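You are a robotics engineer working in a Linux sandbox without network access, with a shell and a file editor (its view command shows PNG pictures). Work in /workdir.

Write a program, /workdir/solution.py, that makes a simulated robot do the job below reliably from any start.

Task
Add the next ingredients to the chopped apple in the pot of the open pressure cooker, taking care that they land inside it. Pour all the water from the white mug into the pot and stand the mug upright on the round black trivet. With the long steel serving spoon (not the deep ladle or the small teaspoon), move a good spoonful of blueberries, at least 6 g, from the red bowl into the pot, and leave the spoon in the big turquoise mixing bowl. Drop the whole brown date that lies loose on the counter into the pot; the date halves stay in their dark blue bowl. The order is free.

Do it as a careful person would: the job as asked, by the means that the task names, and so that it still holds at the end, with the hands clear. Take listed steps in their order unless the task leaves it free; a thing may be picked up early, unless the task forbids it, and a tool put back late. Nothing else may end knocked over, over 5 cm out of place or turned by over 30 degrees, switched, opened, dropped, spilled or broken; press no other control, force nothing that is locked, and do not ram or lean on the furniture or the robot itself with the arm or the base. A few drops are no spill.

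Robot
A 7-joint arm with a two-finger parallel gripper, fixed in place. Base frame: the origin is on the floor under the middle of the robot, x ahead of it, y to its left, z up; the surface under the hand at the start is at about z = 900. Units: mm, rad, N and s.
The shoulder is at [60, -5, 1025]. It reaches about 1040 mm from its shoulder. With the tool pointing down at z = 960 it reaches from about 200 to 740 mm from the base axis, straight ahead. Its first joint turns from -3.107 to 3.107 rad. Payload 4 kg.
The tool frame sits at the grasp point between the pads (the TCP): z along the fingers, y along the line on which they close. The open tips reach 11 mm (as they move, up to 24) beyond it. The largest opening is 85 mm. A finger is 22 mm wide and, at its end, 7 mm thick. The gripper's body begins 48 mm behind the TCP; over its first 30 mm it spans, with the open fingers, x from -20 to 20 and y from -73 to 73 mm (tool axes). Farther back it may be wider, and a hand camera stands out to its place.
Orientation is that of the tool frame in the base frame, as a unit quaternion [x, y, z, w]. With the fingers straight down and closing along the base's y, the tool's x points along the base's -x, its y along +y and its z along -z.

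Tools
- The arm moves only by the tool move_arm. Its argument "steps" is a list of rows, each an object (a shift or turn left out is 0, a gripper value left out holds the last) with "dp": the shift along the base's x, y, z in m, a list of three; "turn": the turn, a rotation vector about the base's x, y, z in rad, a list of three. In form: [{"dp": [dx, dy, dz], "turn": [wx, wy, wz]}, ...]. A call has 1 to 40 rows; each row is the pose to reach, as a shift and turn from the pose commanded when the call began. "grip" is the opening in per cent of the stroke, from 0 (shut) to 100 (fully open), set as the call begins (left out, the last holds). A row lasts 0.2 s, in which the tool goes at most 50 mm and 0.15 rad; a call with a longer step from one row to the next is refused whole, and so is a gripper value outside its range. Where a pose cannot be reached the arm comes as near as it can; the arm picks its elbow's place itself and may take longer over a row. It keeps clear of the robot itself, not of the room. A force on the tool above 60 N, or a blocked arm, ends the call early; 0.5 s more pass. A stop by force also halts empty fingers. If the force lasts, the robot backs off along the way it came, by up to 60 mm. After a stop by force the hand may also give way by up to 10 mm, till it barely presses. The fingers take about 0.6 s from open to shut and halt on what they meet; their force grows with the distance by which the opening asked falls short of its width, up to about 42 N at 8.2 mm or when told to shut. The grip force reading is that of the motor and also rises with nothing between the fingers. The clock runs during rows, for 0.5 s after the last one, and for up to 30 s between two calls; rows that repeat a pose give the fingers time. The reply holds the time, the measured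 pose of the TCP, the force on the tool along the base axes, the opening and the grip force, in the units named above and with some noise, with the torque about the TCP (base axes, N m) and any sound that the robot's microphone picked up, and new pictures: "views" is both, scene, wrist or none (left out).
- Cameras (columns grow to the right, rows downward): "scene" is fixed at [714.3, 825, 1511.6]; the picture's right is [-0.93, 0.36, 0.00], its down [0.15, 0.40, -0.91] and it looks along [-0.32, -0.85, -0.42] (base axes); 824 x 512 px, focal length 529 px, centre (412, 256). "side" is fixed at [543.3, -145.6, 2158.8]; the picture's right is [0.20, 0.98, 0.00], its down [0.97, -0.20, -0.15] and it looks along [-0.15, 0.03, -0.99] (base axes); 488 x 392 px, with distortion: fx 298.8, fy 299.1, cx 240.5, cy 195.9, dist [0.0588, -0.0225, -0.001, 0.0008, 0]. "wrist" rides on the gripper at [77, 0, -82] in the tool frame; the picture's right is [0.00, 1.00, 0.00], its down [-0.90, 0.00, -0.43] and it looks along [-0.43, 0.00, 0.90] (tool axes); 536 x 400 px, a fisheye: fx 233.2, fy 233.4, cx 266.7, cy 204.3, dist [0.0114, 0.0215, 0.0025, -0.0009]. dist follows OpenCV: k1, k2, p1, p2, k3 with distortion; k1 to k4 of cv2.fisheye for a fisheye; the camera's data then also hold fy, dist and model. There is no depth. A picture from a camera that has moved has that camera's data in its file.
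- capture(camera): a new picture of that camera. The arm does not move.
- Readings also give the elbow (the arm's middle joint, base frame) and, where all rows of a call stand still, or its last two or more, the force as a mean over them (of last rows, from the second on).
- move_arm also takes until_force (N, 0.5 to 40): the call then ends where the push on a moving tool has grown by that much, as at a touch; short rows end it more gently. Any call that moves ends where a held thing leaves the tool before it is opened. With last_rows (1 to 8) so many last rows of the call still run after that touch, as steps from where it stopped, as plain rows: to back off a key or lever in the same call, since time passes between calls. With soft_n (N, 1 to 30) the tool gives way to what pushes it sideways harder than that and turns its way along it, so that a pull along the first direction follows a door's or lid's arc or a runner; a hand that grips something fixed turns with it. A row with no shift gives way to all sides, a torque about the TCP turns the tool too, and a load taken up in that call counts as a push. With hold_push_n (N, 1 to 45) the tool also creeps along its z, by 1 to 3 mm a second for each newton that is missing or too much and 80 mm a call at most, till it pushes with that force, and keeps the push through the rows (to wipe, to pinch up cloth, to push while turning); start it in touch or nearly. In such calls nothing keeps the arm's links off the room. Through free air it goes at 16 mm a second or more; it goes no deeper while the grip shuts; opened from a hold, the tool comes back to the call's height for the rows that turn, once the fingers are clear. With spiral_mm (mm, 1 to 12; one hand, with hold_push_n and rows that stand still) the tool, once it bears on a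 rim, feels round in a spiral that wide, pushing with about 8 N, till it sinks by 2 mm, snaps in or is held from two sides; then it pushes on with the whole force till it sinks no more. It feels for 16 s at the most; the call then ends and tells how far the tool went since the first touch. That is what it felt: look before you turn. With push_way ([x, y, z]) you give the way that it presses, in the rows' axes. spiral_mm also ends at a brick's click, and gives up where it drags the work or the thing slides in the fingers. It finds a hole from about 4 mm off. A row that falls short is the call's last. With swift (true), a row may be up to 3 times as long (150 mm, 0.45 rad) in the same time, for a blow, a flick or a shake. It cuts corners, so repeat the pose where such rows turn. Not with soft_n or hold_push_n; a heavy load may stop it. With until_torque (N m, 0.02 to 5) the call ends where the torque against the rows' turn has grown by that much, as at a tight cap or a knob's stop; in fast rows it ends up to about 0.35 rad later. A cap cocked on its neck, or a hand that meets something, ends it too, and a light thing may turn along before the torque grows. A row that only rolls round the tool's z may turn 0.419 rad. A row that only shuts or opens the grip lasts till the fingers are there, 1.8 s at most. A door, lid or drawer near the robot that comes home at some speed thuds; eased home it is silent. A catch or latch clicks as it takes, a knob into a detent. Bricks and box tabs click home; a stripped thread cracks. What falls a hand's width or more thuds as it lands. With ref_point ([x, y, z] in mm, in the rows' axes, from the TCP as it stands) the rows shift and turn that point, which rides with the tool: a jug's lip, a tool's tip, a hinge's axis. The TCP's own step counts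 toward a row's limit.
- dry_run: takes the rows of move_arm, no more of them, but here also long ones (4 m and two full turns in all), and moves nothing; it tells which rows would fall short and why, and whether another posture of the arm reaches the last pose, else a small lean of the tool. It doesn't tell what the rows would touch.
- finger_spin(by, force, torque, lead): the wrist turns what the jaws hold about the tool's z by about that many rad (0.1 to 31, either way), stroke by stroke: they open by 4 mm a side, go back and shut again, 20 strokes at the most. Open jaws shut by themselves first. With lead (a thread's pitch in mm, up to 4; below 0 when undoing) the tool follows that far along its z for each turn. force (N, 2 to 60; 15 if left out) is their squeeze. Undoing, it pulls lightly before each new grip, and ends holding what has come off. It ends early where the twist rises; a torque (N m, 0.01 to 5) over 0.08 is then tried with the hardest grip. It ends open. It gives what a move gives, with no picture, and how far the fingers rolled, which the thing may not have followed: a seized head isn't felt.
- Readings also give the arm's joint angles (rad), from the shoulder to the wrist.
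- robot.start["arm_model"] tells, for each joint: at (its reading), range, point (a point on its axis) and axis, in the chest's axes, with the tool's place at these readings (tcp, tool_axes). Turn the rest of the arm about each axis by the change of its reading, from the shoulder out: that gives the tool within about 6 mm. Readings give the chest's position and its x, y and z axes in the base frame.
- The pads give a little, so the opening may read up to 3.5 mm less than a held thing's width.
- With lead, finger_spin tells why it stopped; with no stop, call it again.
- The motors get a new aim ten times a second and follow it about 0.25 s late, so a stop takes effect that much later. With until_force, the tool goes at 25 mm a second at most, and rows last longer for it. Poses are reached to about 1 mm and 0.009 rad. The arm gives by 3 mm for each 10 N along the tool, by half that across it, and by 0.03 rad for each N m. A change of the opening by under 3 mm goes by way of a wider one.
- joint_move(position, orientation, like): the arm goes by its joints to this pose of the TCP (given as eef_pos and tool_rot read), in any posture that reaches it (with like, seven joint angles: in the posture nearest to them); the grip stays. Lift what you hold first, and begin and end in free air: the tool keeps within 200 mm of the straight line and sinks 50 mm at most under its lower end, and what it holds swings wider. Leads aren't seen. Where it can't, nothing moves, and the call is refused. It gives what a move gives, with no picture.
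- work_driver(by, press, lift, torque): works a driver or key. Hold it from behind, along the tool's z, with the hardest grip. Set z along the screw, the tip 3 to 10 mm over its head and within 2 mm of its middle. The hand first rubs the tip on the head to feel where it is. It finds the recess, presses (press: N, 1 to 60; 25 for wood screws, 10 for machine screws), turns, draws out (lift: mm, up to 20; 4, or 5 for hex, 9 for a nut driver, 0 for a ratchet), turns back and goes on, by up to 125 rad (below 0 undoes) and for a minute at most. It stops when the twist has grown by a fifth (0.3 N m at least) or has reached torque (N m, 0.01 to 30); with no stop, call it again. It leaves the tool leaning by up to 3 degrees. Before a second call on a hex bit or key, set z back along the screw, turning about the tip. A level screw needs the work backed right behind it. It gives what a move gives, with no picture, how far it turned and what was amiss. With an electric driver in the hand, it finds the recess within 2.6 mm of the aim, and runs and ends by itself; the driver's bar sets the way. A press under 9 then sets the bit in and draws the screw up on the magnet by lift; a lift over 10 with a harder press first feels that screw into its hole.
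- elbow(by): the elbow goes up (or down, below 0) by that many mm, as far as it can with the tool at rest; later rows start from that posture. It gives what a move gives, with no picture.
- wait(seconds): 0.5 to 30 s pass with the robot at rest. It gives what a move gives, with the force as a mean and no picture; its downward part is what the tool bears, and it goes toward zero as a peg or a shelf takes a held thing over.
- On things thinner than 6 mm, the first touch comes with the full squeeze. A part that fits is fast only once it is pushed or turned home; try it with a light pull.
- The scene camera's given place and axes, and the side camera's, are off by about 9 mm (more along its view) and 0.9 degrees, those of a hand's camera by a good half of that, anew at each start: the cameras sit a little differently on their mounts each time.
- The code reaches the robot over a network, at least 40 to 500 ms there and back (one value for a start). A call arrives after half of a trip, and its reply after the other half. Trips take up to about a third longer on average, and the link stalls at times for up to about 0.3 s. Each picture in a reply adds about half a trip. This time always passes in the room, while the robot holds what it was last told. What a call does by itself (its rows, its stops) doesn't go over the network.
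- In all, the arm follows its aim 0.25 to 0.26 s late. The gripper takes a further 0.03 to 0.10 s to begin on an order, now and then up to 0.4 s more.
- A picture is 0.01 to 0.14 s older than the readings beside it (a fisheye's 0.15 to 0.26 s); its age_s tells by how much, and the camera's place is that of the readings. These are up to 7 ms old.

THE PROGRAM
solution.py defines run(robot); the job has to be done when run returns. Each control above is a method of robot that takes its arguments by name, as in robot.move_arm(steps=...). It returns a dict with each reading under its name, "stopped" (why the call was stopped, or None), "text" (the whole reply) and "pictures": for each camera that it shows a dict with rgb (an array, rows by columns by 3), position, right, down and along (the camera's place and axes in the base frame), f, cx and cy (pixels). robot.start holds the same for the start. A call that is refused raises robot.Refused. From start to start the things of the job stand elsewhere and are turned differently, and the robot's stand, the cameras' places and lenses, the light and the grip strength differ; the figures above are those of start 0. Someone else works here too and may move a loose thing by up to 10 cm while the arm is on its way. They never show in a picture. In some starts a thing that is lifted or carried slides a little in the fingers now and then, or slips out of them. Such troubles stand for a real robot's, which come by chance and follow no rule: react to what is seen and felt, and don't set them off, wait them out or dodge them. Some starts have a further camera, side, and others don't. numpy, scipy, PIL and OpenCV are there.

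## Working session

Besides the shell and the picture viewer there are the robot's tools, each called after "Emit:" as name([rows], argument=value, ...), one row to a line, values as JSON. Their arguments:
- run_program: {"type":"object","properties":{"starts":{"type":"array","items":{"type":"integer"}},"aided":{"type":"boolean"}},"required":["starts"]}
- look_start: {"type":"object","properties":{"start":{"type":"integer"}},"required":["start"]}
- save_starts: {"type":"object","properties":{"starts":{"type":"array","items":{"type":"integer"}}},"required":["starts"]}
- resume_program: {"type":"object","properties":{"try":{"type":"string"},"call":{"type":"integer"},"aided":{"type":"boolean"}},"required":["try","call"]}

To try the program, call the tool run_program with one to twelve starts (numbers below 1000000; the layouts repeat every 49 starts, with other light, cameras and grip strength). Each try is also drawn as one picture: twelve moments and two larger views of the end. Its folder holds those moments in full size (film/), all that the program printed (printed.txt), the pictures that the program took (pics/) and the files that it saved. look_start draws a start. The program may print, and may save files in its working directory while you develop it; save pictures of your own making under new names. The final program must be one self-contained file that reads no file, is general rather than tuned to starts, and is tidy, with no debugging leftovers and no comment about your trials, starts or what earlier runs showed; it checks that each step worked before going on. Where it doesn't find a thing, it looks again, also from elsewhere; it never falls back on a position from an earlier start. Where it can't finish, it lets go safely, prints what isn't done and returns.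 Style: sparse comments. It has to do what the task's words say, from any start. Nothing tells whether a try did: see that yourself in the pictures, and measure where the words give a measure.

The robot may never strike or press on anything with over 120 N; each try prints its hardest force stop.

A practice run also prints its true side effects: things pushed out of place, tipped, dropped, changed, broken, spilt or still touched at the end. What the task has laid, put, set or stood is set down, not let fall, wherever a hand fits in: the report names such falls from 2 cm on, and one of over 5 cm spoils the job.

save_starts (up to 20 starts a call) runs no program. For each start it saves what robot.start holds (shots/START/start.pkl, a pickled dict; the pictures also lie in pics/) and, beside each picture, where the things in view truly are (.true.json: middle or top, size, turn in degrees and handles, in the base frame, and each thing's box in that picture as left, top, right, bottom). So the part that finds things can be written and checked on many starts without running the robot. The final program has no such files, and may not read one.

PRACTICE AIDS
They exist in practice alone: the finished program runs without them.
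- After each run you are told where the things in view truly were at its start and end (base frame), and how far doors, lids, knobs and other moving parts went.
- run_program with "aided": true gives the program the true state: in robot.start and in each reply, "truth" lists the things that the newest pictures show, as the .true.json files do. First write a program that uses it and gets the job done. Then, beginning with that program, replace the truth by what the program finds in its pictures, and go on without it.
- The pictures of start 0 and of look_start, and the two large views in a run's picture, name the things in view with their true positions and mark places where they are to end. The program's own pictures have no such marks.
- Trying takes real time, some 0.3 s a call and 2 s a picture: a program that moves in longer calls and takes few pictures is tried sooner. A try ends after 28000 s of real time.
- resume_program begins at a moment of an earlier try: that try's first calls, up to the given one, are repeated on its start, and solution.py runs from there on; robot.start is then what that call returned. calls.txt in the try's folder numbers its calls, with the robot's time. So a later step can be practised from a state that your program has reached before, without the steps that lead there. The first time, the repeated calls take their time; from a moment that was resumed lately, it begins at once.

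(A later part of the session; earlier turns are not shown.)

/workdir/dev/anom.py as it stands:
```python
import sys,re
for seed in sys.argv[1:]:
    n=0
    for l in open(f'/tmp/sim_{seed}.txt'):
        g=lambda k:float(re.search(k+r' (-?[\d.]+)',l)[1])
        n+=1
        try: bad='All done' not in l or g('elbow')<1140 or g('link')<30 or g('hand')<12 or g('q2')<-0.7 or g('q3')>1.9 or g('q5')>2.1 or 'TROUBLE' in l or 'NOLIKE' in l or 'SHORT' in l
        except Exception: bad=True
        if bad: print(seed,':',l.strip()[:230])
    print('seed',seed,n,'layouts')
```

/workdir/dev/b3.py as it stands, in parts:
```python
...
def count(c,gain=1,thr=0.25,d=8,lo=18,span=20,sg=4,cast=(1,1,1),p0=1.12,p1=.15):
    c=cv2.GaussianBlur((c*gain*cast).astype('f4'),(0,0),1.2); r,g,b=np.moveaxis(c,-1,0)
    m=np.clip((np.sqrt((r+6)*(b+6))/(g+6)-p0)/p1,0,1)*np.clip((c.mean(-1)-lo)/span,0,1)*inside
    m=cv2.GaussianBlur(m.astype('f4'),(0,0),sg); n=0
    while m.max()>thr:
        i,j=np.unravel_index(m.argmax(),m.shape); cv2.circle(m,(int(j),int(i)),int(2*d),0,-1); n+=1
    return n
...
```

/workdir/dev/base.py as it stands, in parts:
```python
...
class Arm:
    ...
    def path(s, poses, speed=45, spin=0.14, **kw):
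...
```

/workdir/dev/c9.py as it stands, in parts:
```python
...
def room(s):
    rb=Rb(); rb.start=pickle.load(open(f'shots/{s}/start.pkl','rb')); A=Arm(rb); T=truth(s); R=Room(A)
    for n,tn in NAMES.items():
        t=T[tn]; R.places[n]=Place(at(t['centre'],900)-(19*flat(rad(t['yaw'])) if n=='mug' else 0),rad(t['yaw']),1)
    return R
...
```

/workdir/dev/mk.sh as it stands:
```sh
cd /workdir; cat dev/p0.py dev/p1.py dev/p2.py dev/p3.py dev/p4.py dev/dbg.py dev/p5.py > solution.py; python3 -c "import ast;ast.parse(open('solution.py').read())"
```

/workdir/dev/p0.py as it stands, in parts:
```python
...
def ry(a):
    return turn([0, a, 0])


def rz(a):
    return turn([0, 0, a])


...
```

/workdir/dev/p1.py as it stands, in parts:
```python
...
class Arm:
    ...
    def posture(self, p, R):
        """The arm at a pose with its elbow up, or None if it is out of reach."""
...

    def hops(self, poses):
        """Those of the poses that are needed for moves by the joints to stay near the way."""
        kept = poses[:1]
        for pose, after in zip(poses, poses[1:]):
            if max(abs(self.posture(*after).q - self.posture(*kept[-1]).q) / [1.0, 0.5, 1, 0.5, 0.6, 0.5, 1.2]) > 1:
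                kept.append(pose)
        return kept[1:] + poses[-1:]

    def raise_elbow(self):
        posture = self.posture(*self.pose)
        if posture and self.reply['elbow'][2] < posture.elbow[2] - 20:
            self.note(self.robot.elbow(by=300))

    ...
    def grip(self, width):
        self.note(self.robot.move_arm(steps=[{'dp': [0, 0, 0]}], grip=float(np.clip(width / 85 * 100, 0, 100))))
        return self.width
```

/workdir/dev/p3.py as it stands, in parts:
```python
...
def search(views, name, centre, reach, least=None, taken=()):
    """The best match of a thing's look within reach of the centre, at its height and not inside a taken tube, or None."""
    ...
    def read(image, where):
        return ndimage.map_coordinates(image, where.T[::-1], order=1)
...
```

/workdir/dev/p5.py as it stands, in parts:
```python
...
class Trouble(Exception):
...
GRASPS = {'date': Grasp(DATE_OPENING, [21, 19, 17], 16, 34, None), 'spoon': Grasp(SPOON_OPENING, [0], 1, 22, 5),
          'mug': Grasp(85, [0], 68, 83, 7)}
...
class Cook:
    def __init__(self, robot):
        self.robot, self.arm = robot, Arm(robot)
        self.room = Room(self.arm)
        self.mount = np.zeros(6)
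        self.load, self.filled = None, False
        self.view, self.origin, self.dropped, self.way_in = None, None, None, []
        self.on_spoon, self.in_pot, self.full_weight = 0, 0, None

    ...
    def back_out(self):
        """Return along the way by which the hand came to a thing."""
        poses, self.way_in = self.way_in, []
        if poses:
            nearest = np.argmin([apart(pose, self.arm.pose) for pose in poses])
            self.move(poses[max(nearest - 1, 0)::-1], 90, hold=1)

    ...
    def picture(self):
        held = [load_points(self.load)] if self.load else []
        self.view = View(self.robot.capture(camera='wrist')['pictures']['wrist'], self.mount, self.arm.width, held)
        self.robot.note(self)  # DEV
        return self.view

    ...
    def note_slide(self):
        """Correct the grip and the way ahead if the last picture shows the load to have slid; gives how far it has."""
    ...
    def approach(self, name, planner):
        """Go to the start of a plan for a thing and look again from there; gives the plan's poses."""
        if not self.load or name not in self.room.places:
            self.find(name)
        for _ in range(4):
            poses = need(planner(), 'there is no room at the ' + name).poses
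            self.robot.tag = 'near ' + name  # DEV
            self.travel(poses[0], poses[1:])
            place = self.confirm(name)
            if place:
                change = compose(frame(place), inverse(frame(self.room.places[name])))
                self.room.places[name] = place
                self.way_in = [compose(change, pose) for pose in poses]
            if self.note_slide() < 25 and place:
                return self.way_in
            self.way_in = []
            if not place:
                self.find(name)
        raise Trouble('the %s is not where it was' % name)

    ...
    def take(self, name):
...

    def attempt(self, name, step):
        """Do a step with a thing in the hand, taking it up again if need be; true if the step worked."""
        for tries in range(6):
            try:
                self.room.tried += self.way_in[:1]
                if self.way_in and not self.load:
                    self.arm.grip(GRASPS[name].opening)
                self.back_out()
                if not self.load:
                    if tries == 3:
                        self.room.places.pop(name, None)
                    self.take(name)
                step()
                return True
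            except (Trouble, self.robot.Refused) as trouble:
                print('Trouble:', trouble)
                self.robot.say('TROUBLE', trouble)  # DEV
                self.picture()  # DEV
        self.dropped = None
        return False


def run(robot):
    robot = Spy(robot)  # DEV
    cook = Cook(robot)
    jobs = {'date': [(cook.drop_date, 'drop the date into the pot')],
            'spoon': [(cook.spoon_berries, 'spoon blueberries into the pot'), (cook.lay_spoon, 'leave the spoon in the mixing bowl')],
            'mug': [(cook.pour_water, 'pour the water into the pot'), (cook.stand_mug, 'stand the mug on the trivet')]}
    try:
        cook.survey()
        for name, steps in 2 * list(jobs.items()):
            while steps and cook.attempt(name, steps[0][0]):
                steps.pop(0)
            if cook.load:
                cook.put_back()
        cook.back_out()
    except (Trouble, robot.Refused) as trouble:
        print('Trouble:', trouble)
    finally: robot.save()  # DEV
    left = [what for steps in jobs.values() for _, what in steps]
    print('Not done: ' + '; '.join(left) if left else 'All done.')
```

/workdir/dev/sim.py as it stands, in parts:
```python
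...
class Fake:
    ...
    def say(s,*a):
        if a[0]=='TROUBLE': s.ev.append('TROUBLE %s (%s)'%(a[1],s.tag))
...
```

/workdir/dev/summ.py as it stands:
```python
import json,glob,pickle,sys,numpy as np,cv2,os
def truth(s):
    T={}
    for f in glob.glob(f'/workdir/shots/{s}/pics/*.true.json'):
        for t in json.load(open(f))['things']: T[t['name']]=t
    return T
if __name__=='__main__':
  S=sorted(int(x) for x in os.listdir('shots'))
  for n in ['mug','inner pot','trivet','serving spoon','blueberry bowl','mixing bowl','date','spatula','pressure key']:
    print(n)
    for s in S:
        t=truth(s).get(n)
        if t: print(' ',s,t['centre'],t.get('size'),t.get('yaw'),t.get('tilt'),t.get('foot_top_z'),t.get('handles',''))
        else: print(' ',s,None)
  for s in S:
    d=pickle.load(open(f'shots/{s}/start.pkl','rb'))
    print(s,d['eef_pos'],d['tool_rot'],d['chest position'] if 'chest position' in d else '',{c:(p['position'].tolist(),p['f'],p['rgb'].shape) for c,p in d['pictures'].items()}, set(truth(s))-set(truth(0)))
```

```bash
cd /workdir; cp dev/p5.py dev/old/p5_v30.py; cat dev/sim.py; timeout 300 python3 dev/sim.py 36 36 2 v 2>&1 | tail -40 | cut -c1-220
```

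```text
# offline kinematic run of the whole job with true places: python3 dev/sim.py first last [shake] [v]
import sys
exec(open('/workdir/dev/kin.py').read().split("if __name__")[0])
exec(compile(open('/workdir/dev/p5.py').read(),'p5','exec'))
from summ import truth
NAMES={'mug':'mug','spoon':'serving spoon','date':'date','trivet':'trivet','mixing bowl':'mixing bowl','red bowl':'blueberry bowl','pot':'inner pot'}
class Fake:
    class Refused(Exception): pass
    def __init__(s,start):
        s.start=start; s.K=Kin(start); s.q=np.array(start['joint angles']); s.w=85.; s.f=0; s.tag=''; s.H=[]; s.ev=[]; s.t=0; s.obj=None; s.calls=0; s.wob=0; s.trace=[]
    def reply(s,text='',what=''):
        p,R,P,A=s.K.fk(s.q); s.calls+=1
        if what: s.trace.append('%s %-12s p%s %s q%s'%(what,s.tag,p.round(0),np.degrees(angles(R)).round(0),s.q.round(1)))
        return {'eef_pos':p,'tool_rot':Rotation.from_matrix(R).as_quat(),'width':s.w,'finger_force':s.f,'elbow':P[3],'joint angles':s.q,'stopped':None,'text':text,'mean force':[0,0,0]}
    def rec(s,q): s.H.append((s.tag,q,s.cook.load,round(s.w),dict(s.cook.room.places),s.cook.filled))
    def run(s,steps):
        p,R=s.K.fk(s.q)[:2]; q=s.q; out=[]
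        for row in steps:
            P,Q=p+1000*np.array(row['dp']),turn(row.get('turn',[0,0,0]))@R
            a,B=s.K.fk(q)[:2]; n=int(apart((a,B),(P,Q))/25)+1
            for k in range(1,n+1): q,e=s.K.ik(q,a+(P-a)*k/n,turn(turn_of(Q@B.T)*k/n)@B,n=10)
            out.append(q)
            if e>0.004: return out,False
        return out,True
    def move_arm(s,steps,grip=None,**k):
        if grip is not None:
            s.w,s.f=grip*.85,0
            if s.obj and s.w<s.obj: s.w,s.f=s.obj,20
        qs,ok=s.run(steps); s.t+=0.2*len(qs)+1
        for q in qs[::2]+qs[-1:]: s.rec(q)
        s.q=qs[-1]
        if not ok: s.ev.append('SHORT '+s.tag)
        return s.reply('' if ok else 'out of reach','move')
    def dry_run(s,steps):
        ok=s.run(steps)[1]
        if not ok: s.ev.append('dry '+s.tag)
        return {'text':'' if ok else 'fall short'}
    def joint_move(s,position,orientation,like=None):
        if like is None: s.ev.append('NOLIKE '+s.tag); raise s.Refused('no like')
        q,e=s.K.ik(np.array(like),np.array(position),Rotation.from_quat(orientation).as_matrix(),n=20)
        qs=np.linspace(s.q,q,9); P=np.array([s.K.fk(x)[0] for x in qs])
        if e>0.004 or q[1]<-0.28 and q[0]<0.1 or np.linalg.norm(P-np.linspace(P[0],P[-1],9),axis=1).max()>200 or P[:,2].min()<min(P[0,2],P[-1,2])-50:
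            s.ev.append('r'); raise s.Refused('no way')
        for x in qs[2::2]: s.rec(x)
        if np.linalg.norm(P[0]-P[-1])<1: s.wob=max(s.wob,max(apart(s.K.fk(x)[:2],s.K.fk(q)[:2]) for x in qs))
        s.t+=1.5+abs(q-s.q).max()*1.5; s.q=q
        return s.reply('','jump')
    def elbow(s,by):
        p,R=s.K.fk(s.q)[:2]; s.ev.append('e')
        for _ in range(60):
            a,Q,P,A=s.K.fk(s.q); J=np.vstack([np.cross(A,a-P).T/1000,A.T]); n=np.linalg.svd(J)[2][-1]
            c=[s.K.ik(np.clip(s.q+0.06*k*n,*s.K.lim.T),p,R) for k in(-1,1)]; c=[(s.K.fk(q)[2][3][2],i,q) for i,(q,e) in enumerate(c) if e<0.002]
            if not c or max(c)[0]<P[3][2]+0.3: break
            s.q=max(c)[2]; s.rec(s.q)
        s.t+=2
        return s.reply('','elbow')
    def wait(s,seconds): s.t+=seconds; return s.reply()
    def say(s,*a):
        if a[0]=='TROUBLE': s.ev.append('TROUBLE %s (%s)'%(a[1],s.tag))
    def seen(s,*a): pass
    def save(s): pass
class SimCook(Cook):
    def picture(s): s.view=None
    def locate(s,views,name,centre=None,reach=None):
        s.room.places[name]=s.true[name]; return s.true[name]
    def survey(s):
        s.robot.tag='survey'; s.sweep(LOOK_ROUND); s.room.places['pot']=s.true['pot']
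        a=np.degrees(s.arm.azimuth(s.true['pot'].p)); s.sweep([(a - 45, 450, 250, 75, 15), (a - 25, 360, 250, 0, 0), (a - 30, 420, 250, -75, 15)])
        s.room.places.update(s.true); s.homes=dict(s.true)
    def confirm(s,name,leeway=8):
        if name in s.shake and s.robot.tag.startswith('near'):
            s.true[name]=s.shake.pop(name); return None
        return s.true[name]
    def note_slide(s): return 0
    def brown_in_pot(s): return 0.1*(s.load is None)
    def berries_on_spoon(s): return 20*(s.robot.tag=='count')
    def take(s,name):
        s.robot.obj={'date':23,'spoon':10,'mug':78.8}[name]; s.robot.obj,o=None,s.robot.obj; s.arm.grip(GRASPS[name].opening); s.robot.obj=o
        Cook.take(s,name)
    def feel(s,poses,force=2.5):
        if s.robot.tag=='stand': Cook.feel(s,[shifted(poses[0],15*UP)]); s.true['mug']=s.true['trivet']; return True
        return Cook.feel(s,poses)
def world(s,rng):
    T=truth(s); P={n:Place(at(T[tn]['centre'],900)-(19*flat(rad(T[tn]['yaw'])) if n=='mug' else 0),rad(T[tn]['yaw']),1) for n,tn in NAMES.items()}
    return P
RAD={'mug':60,'spoon':50,'date':25,'trivet':90,'mixing bowl':105,'red bowl':88,'pot':150}
def discs(n,pl): return [(pl.p+s*flat(pl.yaw),r) for s,r in ({'spoon':[(-125,12),(-80,12),(-40,12),(0,12),(40,12),(95,40)],'mug':[(0,42),(55,25)]}.get(n) or [(0,RAD[n])])]
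def shake(P,rng,names):
    out={}
    for n in names:
        for _ in range(50):
            pl=P[n]._replace(p=P[n].p+rng.uniform(40,100)*flat(rng.uniform(0,7)),yaw=P[n].yaw+rng.uniform(-.3,.3))
            if pl.p[0]>170+RAD[n]*.6 and all(gap(a,b)>r+q+5 for m in P if m!=n for o in (P[m],out.get(m,P[m])) for a,r in discs(n,pl) for b,q in discs(m,o)): out[n]=pl; break
    return out
def go(s,seed,verbose):
    global search,share
    rng=np.random.default_rng(seed*100+s); rb=Fake(pickle.load(open(f'/workdir/shots/{s}/start.pkl','rb')))
    def make(robot):
        c=SimCook(robot); c.true=world(s,rng); c.shake=shake(c.true,rng,['date','spoon','mug','trivet','red bowl','mixing bowl']) if seed else {}
        W=iter([2,0]*9); c.arm.weigh=lambda:next(W); rb.cook=c; return c
    search=lambda *a:None; share=lambda *a:0.7
    out=[]; G=dict(globals()); G.update(Cook=make,Spy=lambda r:r,print=lambda *a:out.append(' '.join(map(str,a))))
    import types; types.FunctionType(run.__code__,G)(rb)
    c=rb.cook; Q=np.array([h[1] for h in rb.H]); room=Room(c.arm); link=(99,''); hand=(99,''); el=(9999,''); tilt=0
    for tag,q,ld,w,places,filled in rb.H:
        p,R,P,A=rb.K.fk(q); room.places=places; el=min(el,(P[3][2],tag))
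        if not places: continue
        if filled and ld and tag=='near pot': tilt=max(tilt,np.degrees(np.arccos(min(1,(R@ld.grip[1].T)[2,2])))*(ld.name=='mug'))
        pts=np.vstack([np.linspace(P[2],P[3],6),np.linspace(P[3],P[5],8)]); tb=room.tubes(())[1:]
        link=min(link,(min(room.clearance(pts,tb,150),pts[:,2].min()-900)-46,tag))
        if tag[:4] in('near','find','surv'):
            n=tag[5:]; pts=p+carried(w,ld)@R.T; tb=room.tubes([n] if n in GRASPS else []); cl=room.clearance(pts,tb,60); hand=min(hand,(cl,tag))
            if verbose and cl<12: k=np.argmin([room.clearance(pts,tb[i:i+1],60) for i in range(len(tb))]); print(tag,'cl %.0f'%cl,tb[k],p.round(0),np.degrees(angles(R)).round(0),'hand only %.0f'%room.clearance(p+carried(w,None)@R.T,tb,60))
    from collections import Counter
    print('%2d %s t%3.0f n%3d elbow %4.0f %-11s link %3.0f %-11s hand %2.0f %-16s q2 %4.1f q3 %3.1f q5 %3.1f q6 %4.1f q7 %3.1f'%(s,out[-1][:8],rb.t,rb.calls,el[0],el[1],*link,*hand,Q[:,1].min(),abs(Q[:,2]).max(),abs(Q[:,4]).max(),Q[:,5].min(),abs(Q[:,6]).max()),'q1 %.1f w%.0f tilt %.0f q4 %.2f'%(abs(Q[:,0]).max(),rb.wob,tilt,Q[:,3].min()),' '.join('%s*%d'%x for x in Counter(rb.ev).items()),flush=True)
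    if verbose: print('\n'.join(rb.trace))
if __name__=='__main__':
    for s in range(int(sys.argv[1]),int(sys.argv[2])+1): go(s,int(sys.argv[3]) if len(sys.argv)>3 else 0,len(sys.argv)>4)
jump near mug     p[ 467. -515. 1106.] [-104.   47.    0.] q[-0.6  0.6 -0.   1.1  0.8  1.2 -1.5]
jump near mug     p[ 476. -531. 1101.] [-116.   51.    0.] q[-0.5  0.8 -0.   0.9  0.9  1.4 -1.6]
jump near mug     p[ 485. -546. 1095.] [-128.   55.    0.] q[-0.5  1.   0.   0.4  1.   1.7 -1.5]
move near mug     p[ 485. -546. 1021.] [-128.   55.   -0.] q[-0.5  1.  -0.   0.7  1.   1.6 -1.7]
move take mug     p[ 474. -561.  977.] [-128.   55.   -0.] q[-0.6  1.1 -0.   0.7  1.   1.5 -1.8]
move take mug     p[ 448. -594.  971.] [-128.   55.   -0.] q[-0.6  1.1 -0.   0.8  1.   1.4 -1.8]
move take mug     p[ 448. -594.  971.] [-128.   55.   -0.] q[-0.6  1.1 -0.   0.8  1.   1.4 -1.8]
move take mug     p[ 448. -594. 1011.] [-128.   55.   -0.] q[-0.6  1.  -0.   0.7  1.   1.5 -1.7]
move near pot     p[ 448. -594. 1081.] [-128.   55.    0.] q[-0.6  1.  -0.   0.5  1.   1.6 -1.6]
jump near pot     p[ 425. -558. 1081.] [-128.   55.   -0.] q[-0.6  0.9  0.   0.8  1.   1.5 -1.7]
jump near pot     p[ 379. -487. 1081.] [-128.   55.   -0.] q[-0.5  0.7  0.   1.2  1.   1.5 -1.9]
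jump near pot     p[ 736.  -46. 1261.] [-45.  55.   0.] q[ 0.3  0.5 -0.   0.9  0.8  1.2 -1.1]
move near pot     p[ 736.  -46. 1214.] [-45.  55.   0.] q[ 0.3  0.5  0.   1.1  0.9  1.1 -1.2]
move pour         p[ 844. -146. 1223.] [-46.  46.  15.] q[-0.1  0.8 -0.2  0.5  0.6  1.2 -0.9]
move pour         p[ 838. -171. 1212.] [-115.  -47.   59.] q[-0.8  0.9 -0.9  0.9 -0.3  0.8 -0.9]
move pour         p[ 837. -175. 1214.] [-124.  -58.   58.] q[-0.9  0.9 -0.9  0.9 -0.4  0.7 -0.9]
move pour         p[ 830. -202. 1267.] [-156.  -99.   37.] q[-1.   1.1 -1.3  1.  -0.7  0.6 -0.8]
move pour         p[ 736.  -46. 1214.] [-45.  55.   0.] q[ 0.3  0.5  0.   1.1  0.9  1.1 -1.2]
move near trivet  p[ 736.  -46. 1311.] [-45.  55.   0.] q[ 0.3  0.5  0.   0.7  0.8  1.4 -1. ]
jump near trivet  p[ 736.  -46. 1311.] [-45.  55.   0.] q[ 0.3  0.5 -0.   0.7  0.8  1.4 -1. ]
jump near trivet  p[ 685. -102. 1285.] [-36.  55.   0.] q[ 0.1  0.3  0.   1.2  0.7  1.  -0.9]
jump near trivet  p[ 629. -149. 1260.] [-27.  55.   0.] q[-0.1  0.1  0.   1.5  0.5  0.7 -0.6]
jump near trivet  p[ 571. -186. 1234.] [-19.  55.  -0.] q[-0.4 -0.1  0.   1.7 -0.1  0.5  0.1]
jump near trivet  p[ 511. -214. 1209.] [-10.  55.  -0.] q[-0.7 -0.1  0.   1.9 -0.8  0.6  1. ]
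jump near trivet  p[ 450. -232. 1183.] [-1. 55.  0.] q[-1.  -0.1  0.   1.9 -1.   1.   1.5]
jump near trivet  p[ 391. -241. 1158.] [ 7. 55.  0.] q[-1.3 -0.   0.   2.  -1.   1.2  1.8]
jump near trivet  p[ 229. -218. 1081.] [33. 55.  0.] q[-1.7  0.2  0.   1.9 -0.7  1.7  2.5]
move near trivet  p[ 229. -218. 1079.] [33. 55.  0.] q[-1.7  0.2  0.   1.9 -0.7  1.7  2.5]
jump find trivet  p[ 336. -158. 1094.] [15. 43.  0.] q[-1.2 -0.2  0.   2.1 -0.8  1.2  1.8]
move find trivet  p[ 400.  -78. 1104.] [ 1. 33. -0.] q[-1.2 -0.3 -0.5  2.1 -0.6  1.   1. ]
jump find trivet  p[ 440.   26. 1113.] [-13.  24.  -0.] q[ 0.2 -0.1  0.   1.8  0.2  1.  -0.5]
jump find trivet  p[ 446.  146. 1123.] [-27.  15.  -0.] q[ 0.5  0.1  0.   1.5  0.2  1.4 -1. ]
move find trivet  p[ 446.  146. 1123.] [-27.  15.  -0.] q[ 0.5  0.1  0.   1.5  0.2  1.4 -1. ]
jump near trivet  p[ 411.  172. 1091.] [-57.  45.   0.] q[ 1.   0.3  0.   1.6  0.7  1.6 -2.1]
jump near trivet  p[ 400.  179. 1081.] [-67.  55.   0.] q[ 1.   0.5  0.   1.5  0.7  1.8 -2.3]
move near trivet  p[ 400.  179. 1079.] [-67.  55.  -0.] q[ 1.   0.5  0.   1.5  0.7  1.8 -2.3]
move stand        p[ 498.  -50. 1029.] [-67.  55.  -0.] q[ 0.6  0.4  0.2  1.9  1.   1.2 -2.2]
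move stand        p[498. -50. 989.] [-67.  55.  -0.] q[ 0.6  0.4  0.2  2.   1.   1.1 -2.3]
move stand        p[498. -50. 989.] [-67.  55.  -0.] q[ 0.6  0.4  0.2  2.   1.   1.1 -2.3]
move stand        p[ 475.    5. 1099.] [-67.  55.  -0.] q[ 0.7  0.3  0.1  1.8  0.9  1.4 -2.1]
```

```bash
cd /workdir; timeout 300 python3 dev/sim.py 36 36 2 v 2>&1 | head -6 | cut -c1-260; python3 - <<'E'
import sys
sys.path.insert(0,'/workdir/dev')
from summ import truth
for n,t in truth(36).items(): print(n,[round(x) for x in t['centre']],t.get('yaw'))
E
```

```text
near pot cl 5 [ 832. -200.   88.  137.  227.] [ 691. -191. 1205.] [-65.  52.   0.] hand only 60
36 All done t415 n168 elbow 1213 pour        link  70 near mug    hand  5 near pot         q2 -0.4 q3 1.3 q5 1.0 q6  0.5 q7 2.9 q1 1.7 w0 tilt 4 q4 0.42 r*3
jump survey       p[ 260.  346. 1250.] [60. 20. -0.] q[ 1.  -0.   0.   1.3 -0.   1.5  0. ]
jump survey       p[ 422.  169. 1250.] [25. 20. -0.] q[ 0.4 -0.   0.   1.3 -0.   1.5  0. ]
jump survey       p[ 454.  -70. 1250.] [-10.  20.  -0.] q[-0.2 -0.   0.   1.3 -0.   1.5  0. ]
jump survey       p[ 343. -283. 1250.] [-45.  20.  -0.] q[-0.8 -0.   0.   1.3 -0.   1.5  0. ]
mug [465, -574, 947] -117.0
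inner pot [832, -200, 1056] -57.0
trivet [440, -80, 909] -90.0
serving spoon [303, -392, 911] 100.0
blueberry bowl [530, 140, 928] -90.0
mixing bowl [330, 90, 943] -90.0
date [480, -274, 910] -1.0
spatula [617, -85, 927] 64.0
date bowl [693, 42, 919] -90.0
date half [703, 23, 912] 0.0
apple piece [791, -155, 1031] -137.0
pressure key [709, -236, 1053] None
steam key [709, -236, 1032] None
```

```bash
cd /workdir; cp dev/p1.py dev/old/p1_v30.py; python3 - <<'E'
s=open('dev/p1.py').read()
old=s[s.index("    def hops(self, poses):"):s.index("    def raise_elbow")]
new='''    def tcp_at(self, q):
        upper, fore = rz(q[0]) @ ry(q[1]), rz(q[0]) @ ry(q[1] + q[3])
        return self.shoulder + self.links @ [upper[:, 2], fore[:, 2], (fore @ rz(-q[4]) @ ry(q[5]))[:, 2]]

    def hops(self, poses):
        """Those of the poses that are needed for moves by the joints to stay near the way."""
        q, kept = [self.posture(*pose).q for pose in poses], [0]
        for i in range(2, len(poses)):
            swept = np.array([self.tcp_at(x) for x in np.linspace(q[kept[-1]], q[i], 25)])
            astray = max(np.linalg.norm(swept - p, axis=1).min() for p, _ in poses[kept[-1]:i])
            if astray > 30 or max(abs(q[i] - q[kept[-1]]) / [1.0, 0.5, 1, 0.5, 0.6, 0.5, 1.2]) > 1:
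                kept.append(i - 1)
        return [poses[i] for i in kept[1:]] + poses[-1:]

'''
s=s.replace(old,new); open('dev/p1.py','w').write(s)
s=open('dev/p5.py').read()
s=s.replace("""            if self.note_slide() < 25 and place:
                return self.way_in
""","""            if self.note_slide() < 25 and place and all(self.arm.posture(*pose) for pose in self.way_in):
                return self.way_in
""")
s=s.replace("""            self.load, self.filled = None, False
            raise Trouble('the %s slipped out' % name)
""","""            spilt, self.load, self.filled = self.filled, None, False
            raise Trouble('the %s slipped out%s' % (name, ' and may have spilt' * spilt))
""")
old=s[s.index("    def attempt(self, name, step):"):s.index("def run(robot):")]
new='''    def attempt(self, name, step):
        """Do a step with a thing in the hand, taking it up again if need be; true if the step worked."""
        troubles = []
        while len(troubles) < 6 and troubles[-4:] != 4 * troubles[-1:] + [None] * (not troubles):
            try:
                self.room.tried += self.way_in[:1]
                if self.way_in and not self.load:
                    self.arm.grip(GRASPS[name].opening)
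                self.back_out()
                if not self.load:
                    if len(troubles) == 3:
                        self.room.places.pop(name, None)
                    self.take(name)
                step()
                return True
            except (Trouble, self.robot.Refused) as trouble:
                print('Trouble:', trouble)
                troubles.append(str(trouble))
                self.robot.say('TROUBLE', trouble)  # DEV
                self.picture()  # DEV
        self.dropped = None
        return False


'''
new=new.replace("""        troubles = []
        while len(troubles) < 6 and troubles[-4:] != 4 * troubles[-1:] + [None] * (not troubles):
""","""        troubles = Counter()
        while troubles.total() < 6 and max(troubles.values(), default=0) < 4:
""")
print(new)
E
python3 --version; grep -h TROUBLE runs/029*33*/log.txt | uniq -c; grep -n "kin\b\|p1" dev/kin.py | head; cat dev/simall.sh
```

```text
    def attempt(self, name, step):
        """Do a step with a thing in the hand, taking it up again if need be; true if the step worked."""
        troubles = Counter()
        while troubles.total() < 6 and max(troubles.values(), default=0) < 4:
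            try:
                self.room.tried += self.way_in[:1]
                if self.way_in and not self.load:
                    self.arm.grip(GRASPS[name].opening)
                self.back_out()
                if not self.load:
                    if len(troubles) == 3:
                        self.room.places.pop(name, None)
                    self.take(name)
                step()
                return True
            except (Trouble, self.robot.Refused) as trouble:
                print('Trouble:', trouble)
                troubles.append(str(trouble))
                self.robot.say('TROUBLE', trouble)  # DEV
                self.picture()  # DEV
        self.dropped = None
        return False



Python 3.13.15
      1 TROUBLE the mug slipped out
     11 TROUBLE the mug is not where it was
# simall.sh seed
cd /workdir; export OMP_NUM_THREADS=1 OPENBLAS_NUM_THREADS=1
python3 dev/sim.py 0 19 ${1:-0} > /tmp/sa.txt 2>&1 & python3 dev/sim.py 20 38 ${1:-0} > /tmp/sb.txt 2>&1; wait; cat /tmp/sa.txt /tmp/sb.txt | grep -v "^Trouble" | sed -E 's/ +/ /g' > /tmp/sim_${1:-0}.txt
```

```bash
cd /workdir; python3 - <<'E'
s=open('dev/p5.py').read()
s=s.replace("""            if self.note_slide() < 25 and place:
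                return self.way_in
""","""            if self.note_slide() < 25 and place and all(self.arm.posture(*pose) for pose in self.way_in):
                return self.way_in
""")
s=s.replace("""            self.load, self.filled = None, False
            raise Trouble('the %s slipped out' % name)
""","""            spilt, self.load, self.filled = self.filled, None, False
            raise Trouble('the %s slipped out%s' % (name, ' and may have spilt' if spilt else ''))
""")
s=s.replace("""        for tries in range(6):
            try:
                self.room.tried += self.way_in[:1]""","""        troubles, repeats = [], 0
        while len(troubles) < 6 and repeats < 3:
            try:
                self.room.tried += self.way_in[:1]""")
s=s.replace("""                    if tries == 3:
""","""                    if repeats == 2:
""")
s=s.replace("""                print('Trouble:', trouble)
                self.robot.say('TROUBLE', trouble)  # DEV
""","""                print('Trouble:', trouble)
                troubles.append(str(trouble))
                repeats = troubles.count(str(trouble))
                self.robot.say('TROUBLE', trouble)  # DEV
""")
open('dev/p5.py','w').write(s)
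E
diff dev/old/p5_v30.py dev/p5.py; diff dev/old/p1_v30.py dev/p1.py; head -12 dev/kin.py | cut -c1-200; cp /tmp/sim_2.txt /tmp/sim_2_old.txt; sh dev/simall.sh 2; python3 dev/anom.py 2 | cut -c1-200; python3 - <<'E'
import re,numpy as np
for f in ('/tmp/sim_2_old.txt','/tmp/sim_2.txt'):
    L=open(f).read().strip().split('\n')
    h=sorted(int(re.search(r'hand (-?\d+)',l).group(1)) for l in L); n=[int(re.search(r' n ?(\d+)',l).group(1)) for l in L]
    print(f,len(L),h[:12],np.mean(n))
E
```

```text
60,61c60,61
<             self.load, self.filled = None, False
<             raise Trouble('the %s slipped out' % name)
---
>             spilt, self.load, self.filled = self.filled, None, False
>             raise Trouble('the %s slipped out%s' % (name, ' and may have spilt' if spilt else ''))
205c205
<             if self.note_slide() < 25 and place:
---
>             if self.note_slide() < 25 and place and all(self.arm.posture(*pose) for pose in self.way_in):
384c384,385
<         for tries in range(6):
---
>         troubles, repeats = [], 0
>         while len(troubles) < 6 and repeats < 3:
391c392
<                     if tries == 3:
---
>                     if repeats == 2:
397a399,400
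>                 troubles.append(str(trouble))
>                 repeats = troubles.count(str(trouble))
63a64,67
>     def tcp_at(self, q):
>         upper, fore = rz(q[0]) @ ry(q[1]), rz(q[0]) @ ry(q[1] + q[3])
>         return self.shoulder + self.links @ [upper[:, 2], fore[:, 2], (fore @ rz(-q[4]) @ ry(q[5]))[:, 2]]
> 
66,70c70,76
<         kept = poses[:1]
<         for pose, after in zip(poses, poses[1:]):
<             if max(abs(self.posture(*after).q - self.posture(*kept[-1]).q) / [1.0, 0.5, 1, 0.5, 0.6, 0.5, 1.2]) > 1:
<                 kept.append(pose)
<         return kept[1:] + poses[-1:]
---
>         q, kept = [self.posture(*pose).q for pose in poses], [0]
>         for i in range(2, len(poses)):
>             swept = np.array([self.tcp_at(x) for x in np.linspace(q[kept[-1]], q[i], 25)])
>             astray = max(np.linalg.norm(swept - p, axis=1).min() for p, _ in poses[kept[-1]:i])
>             if astray > 30 or max(abs(q[i] - q[kept[-1]]) / [1.0, 0.5, 1, 0.5, 0.6, 0.5, 1.2]) > 1:
>                 kept.append(i - 1)
>         return [poses[i] for i in kept[1:]] + poses[-1:]
exec(open('/workdir/dev/off.py').read())
class Kin:
    def __init__(s,start):
        m=start['arm_model']; c=np.array(start['chest position'])
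        s.at=np.array(m['at']); s.pt=np.array(m['point'])+c; s.ax=np.array(m['axis']); s.tcp=np.array(m['tcp'])+c; s.R0=np.array(m['tool_axes']).T; s.lim=np.array(m['range'])
    def fk(s,q):
        R=np.eye(3); t=np.zeros(3); P=[];A=[]
        for p,a,d in zip(s.pt,s.ax,q-s.at):
            P.append(R@p+t); A.append(R@a)
            Q=turn(a*d); t=t+R@(p-Q@p); R=R@Q
        return R@s.tcp+t,R@s.R0,np.array(P),np.array(A)
    def ik(s,q,p,R,W=np.ones(7),n=6,pull=0,rest=None):
2 : 8 All done t393 n158 elbow 1250 pour link 99 hand 11 near red bowl q2 -0.4 q3 1.2 q5 1.2 q6 0.4 q7 2.5 q1 1.8 w0 tilt 0 q4 0.55 r*4
2 : 34 All done t424 n164 elbow 1250 pour link 99 hand 16 near date q2 -0.8 q3 1.2 q5 1.2 q6 0.6 q7 3.0 q1 1.7 w0 tilt 0 q4 0.69 r*10
seed 2 39 layouts
/tmp/sim_2_old.txt 39 [5, 11, 14, 15, 16, 16, 16, 16, 16, 16, 16, 16] 161.17948717948718
/tmp/sim_2.txt 39 [11, 14, 15, 16, 16, 16, 16, 16, 16, 16, 16, 16] 161.3846153846154
```

```bash
cd /workdir; sh dev/mk.sh
```

```text
(no output)
```

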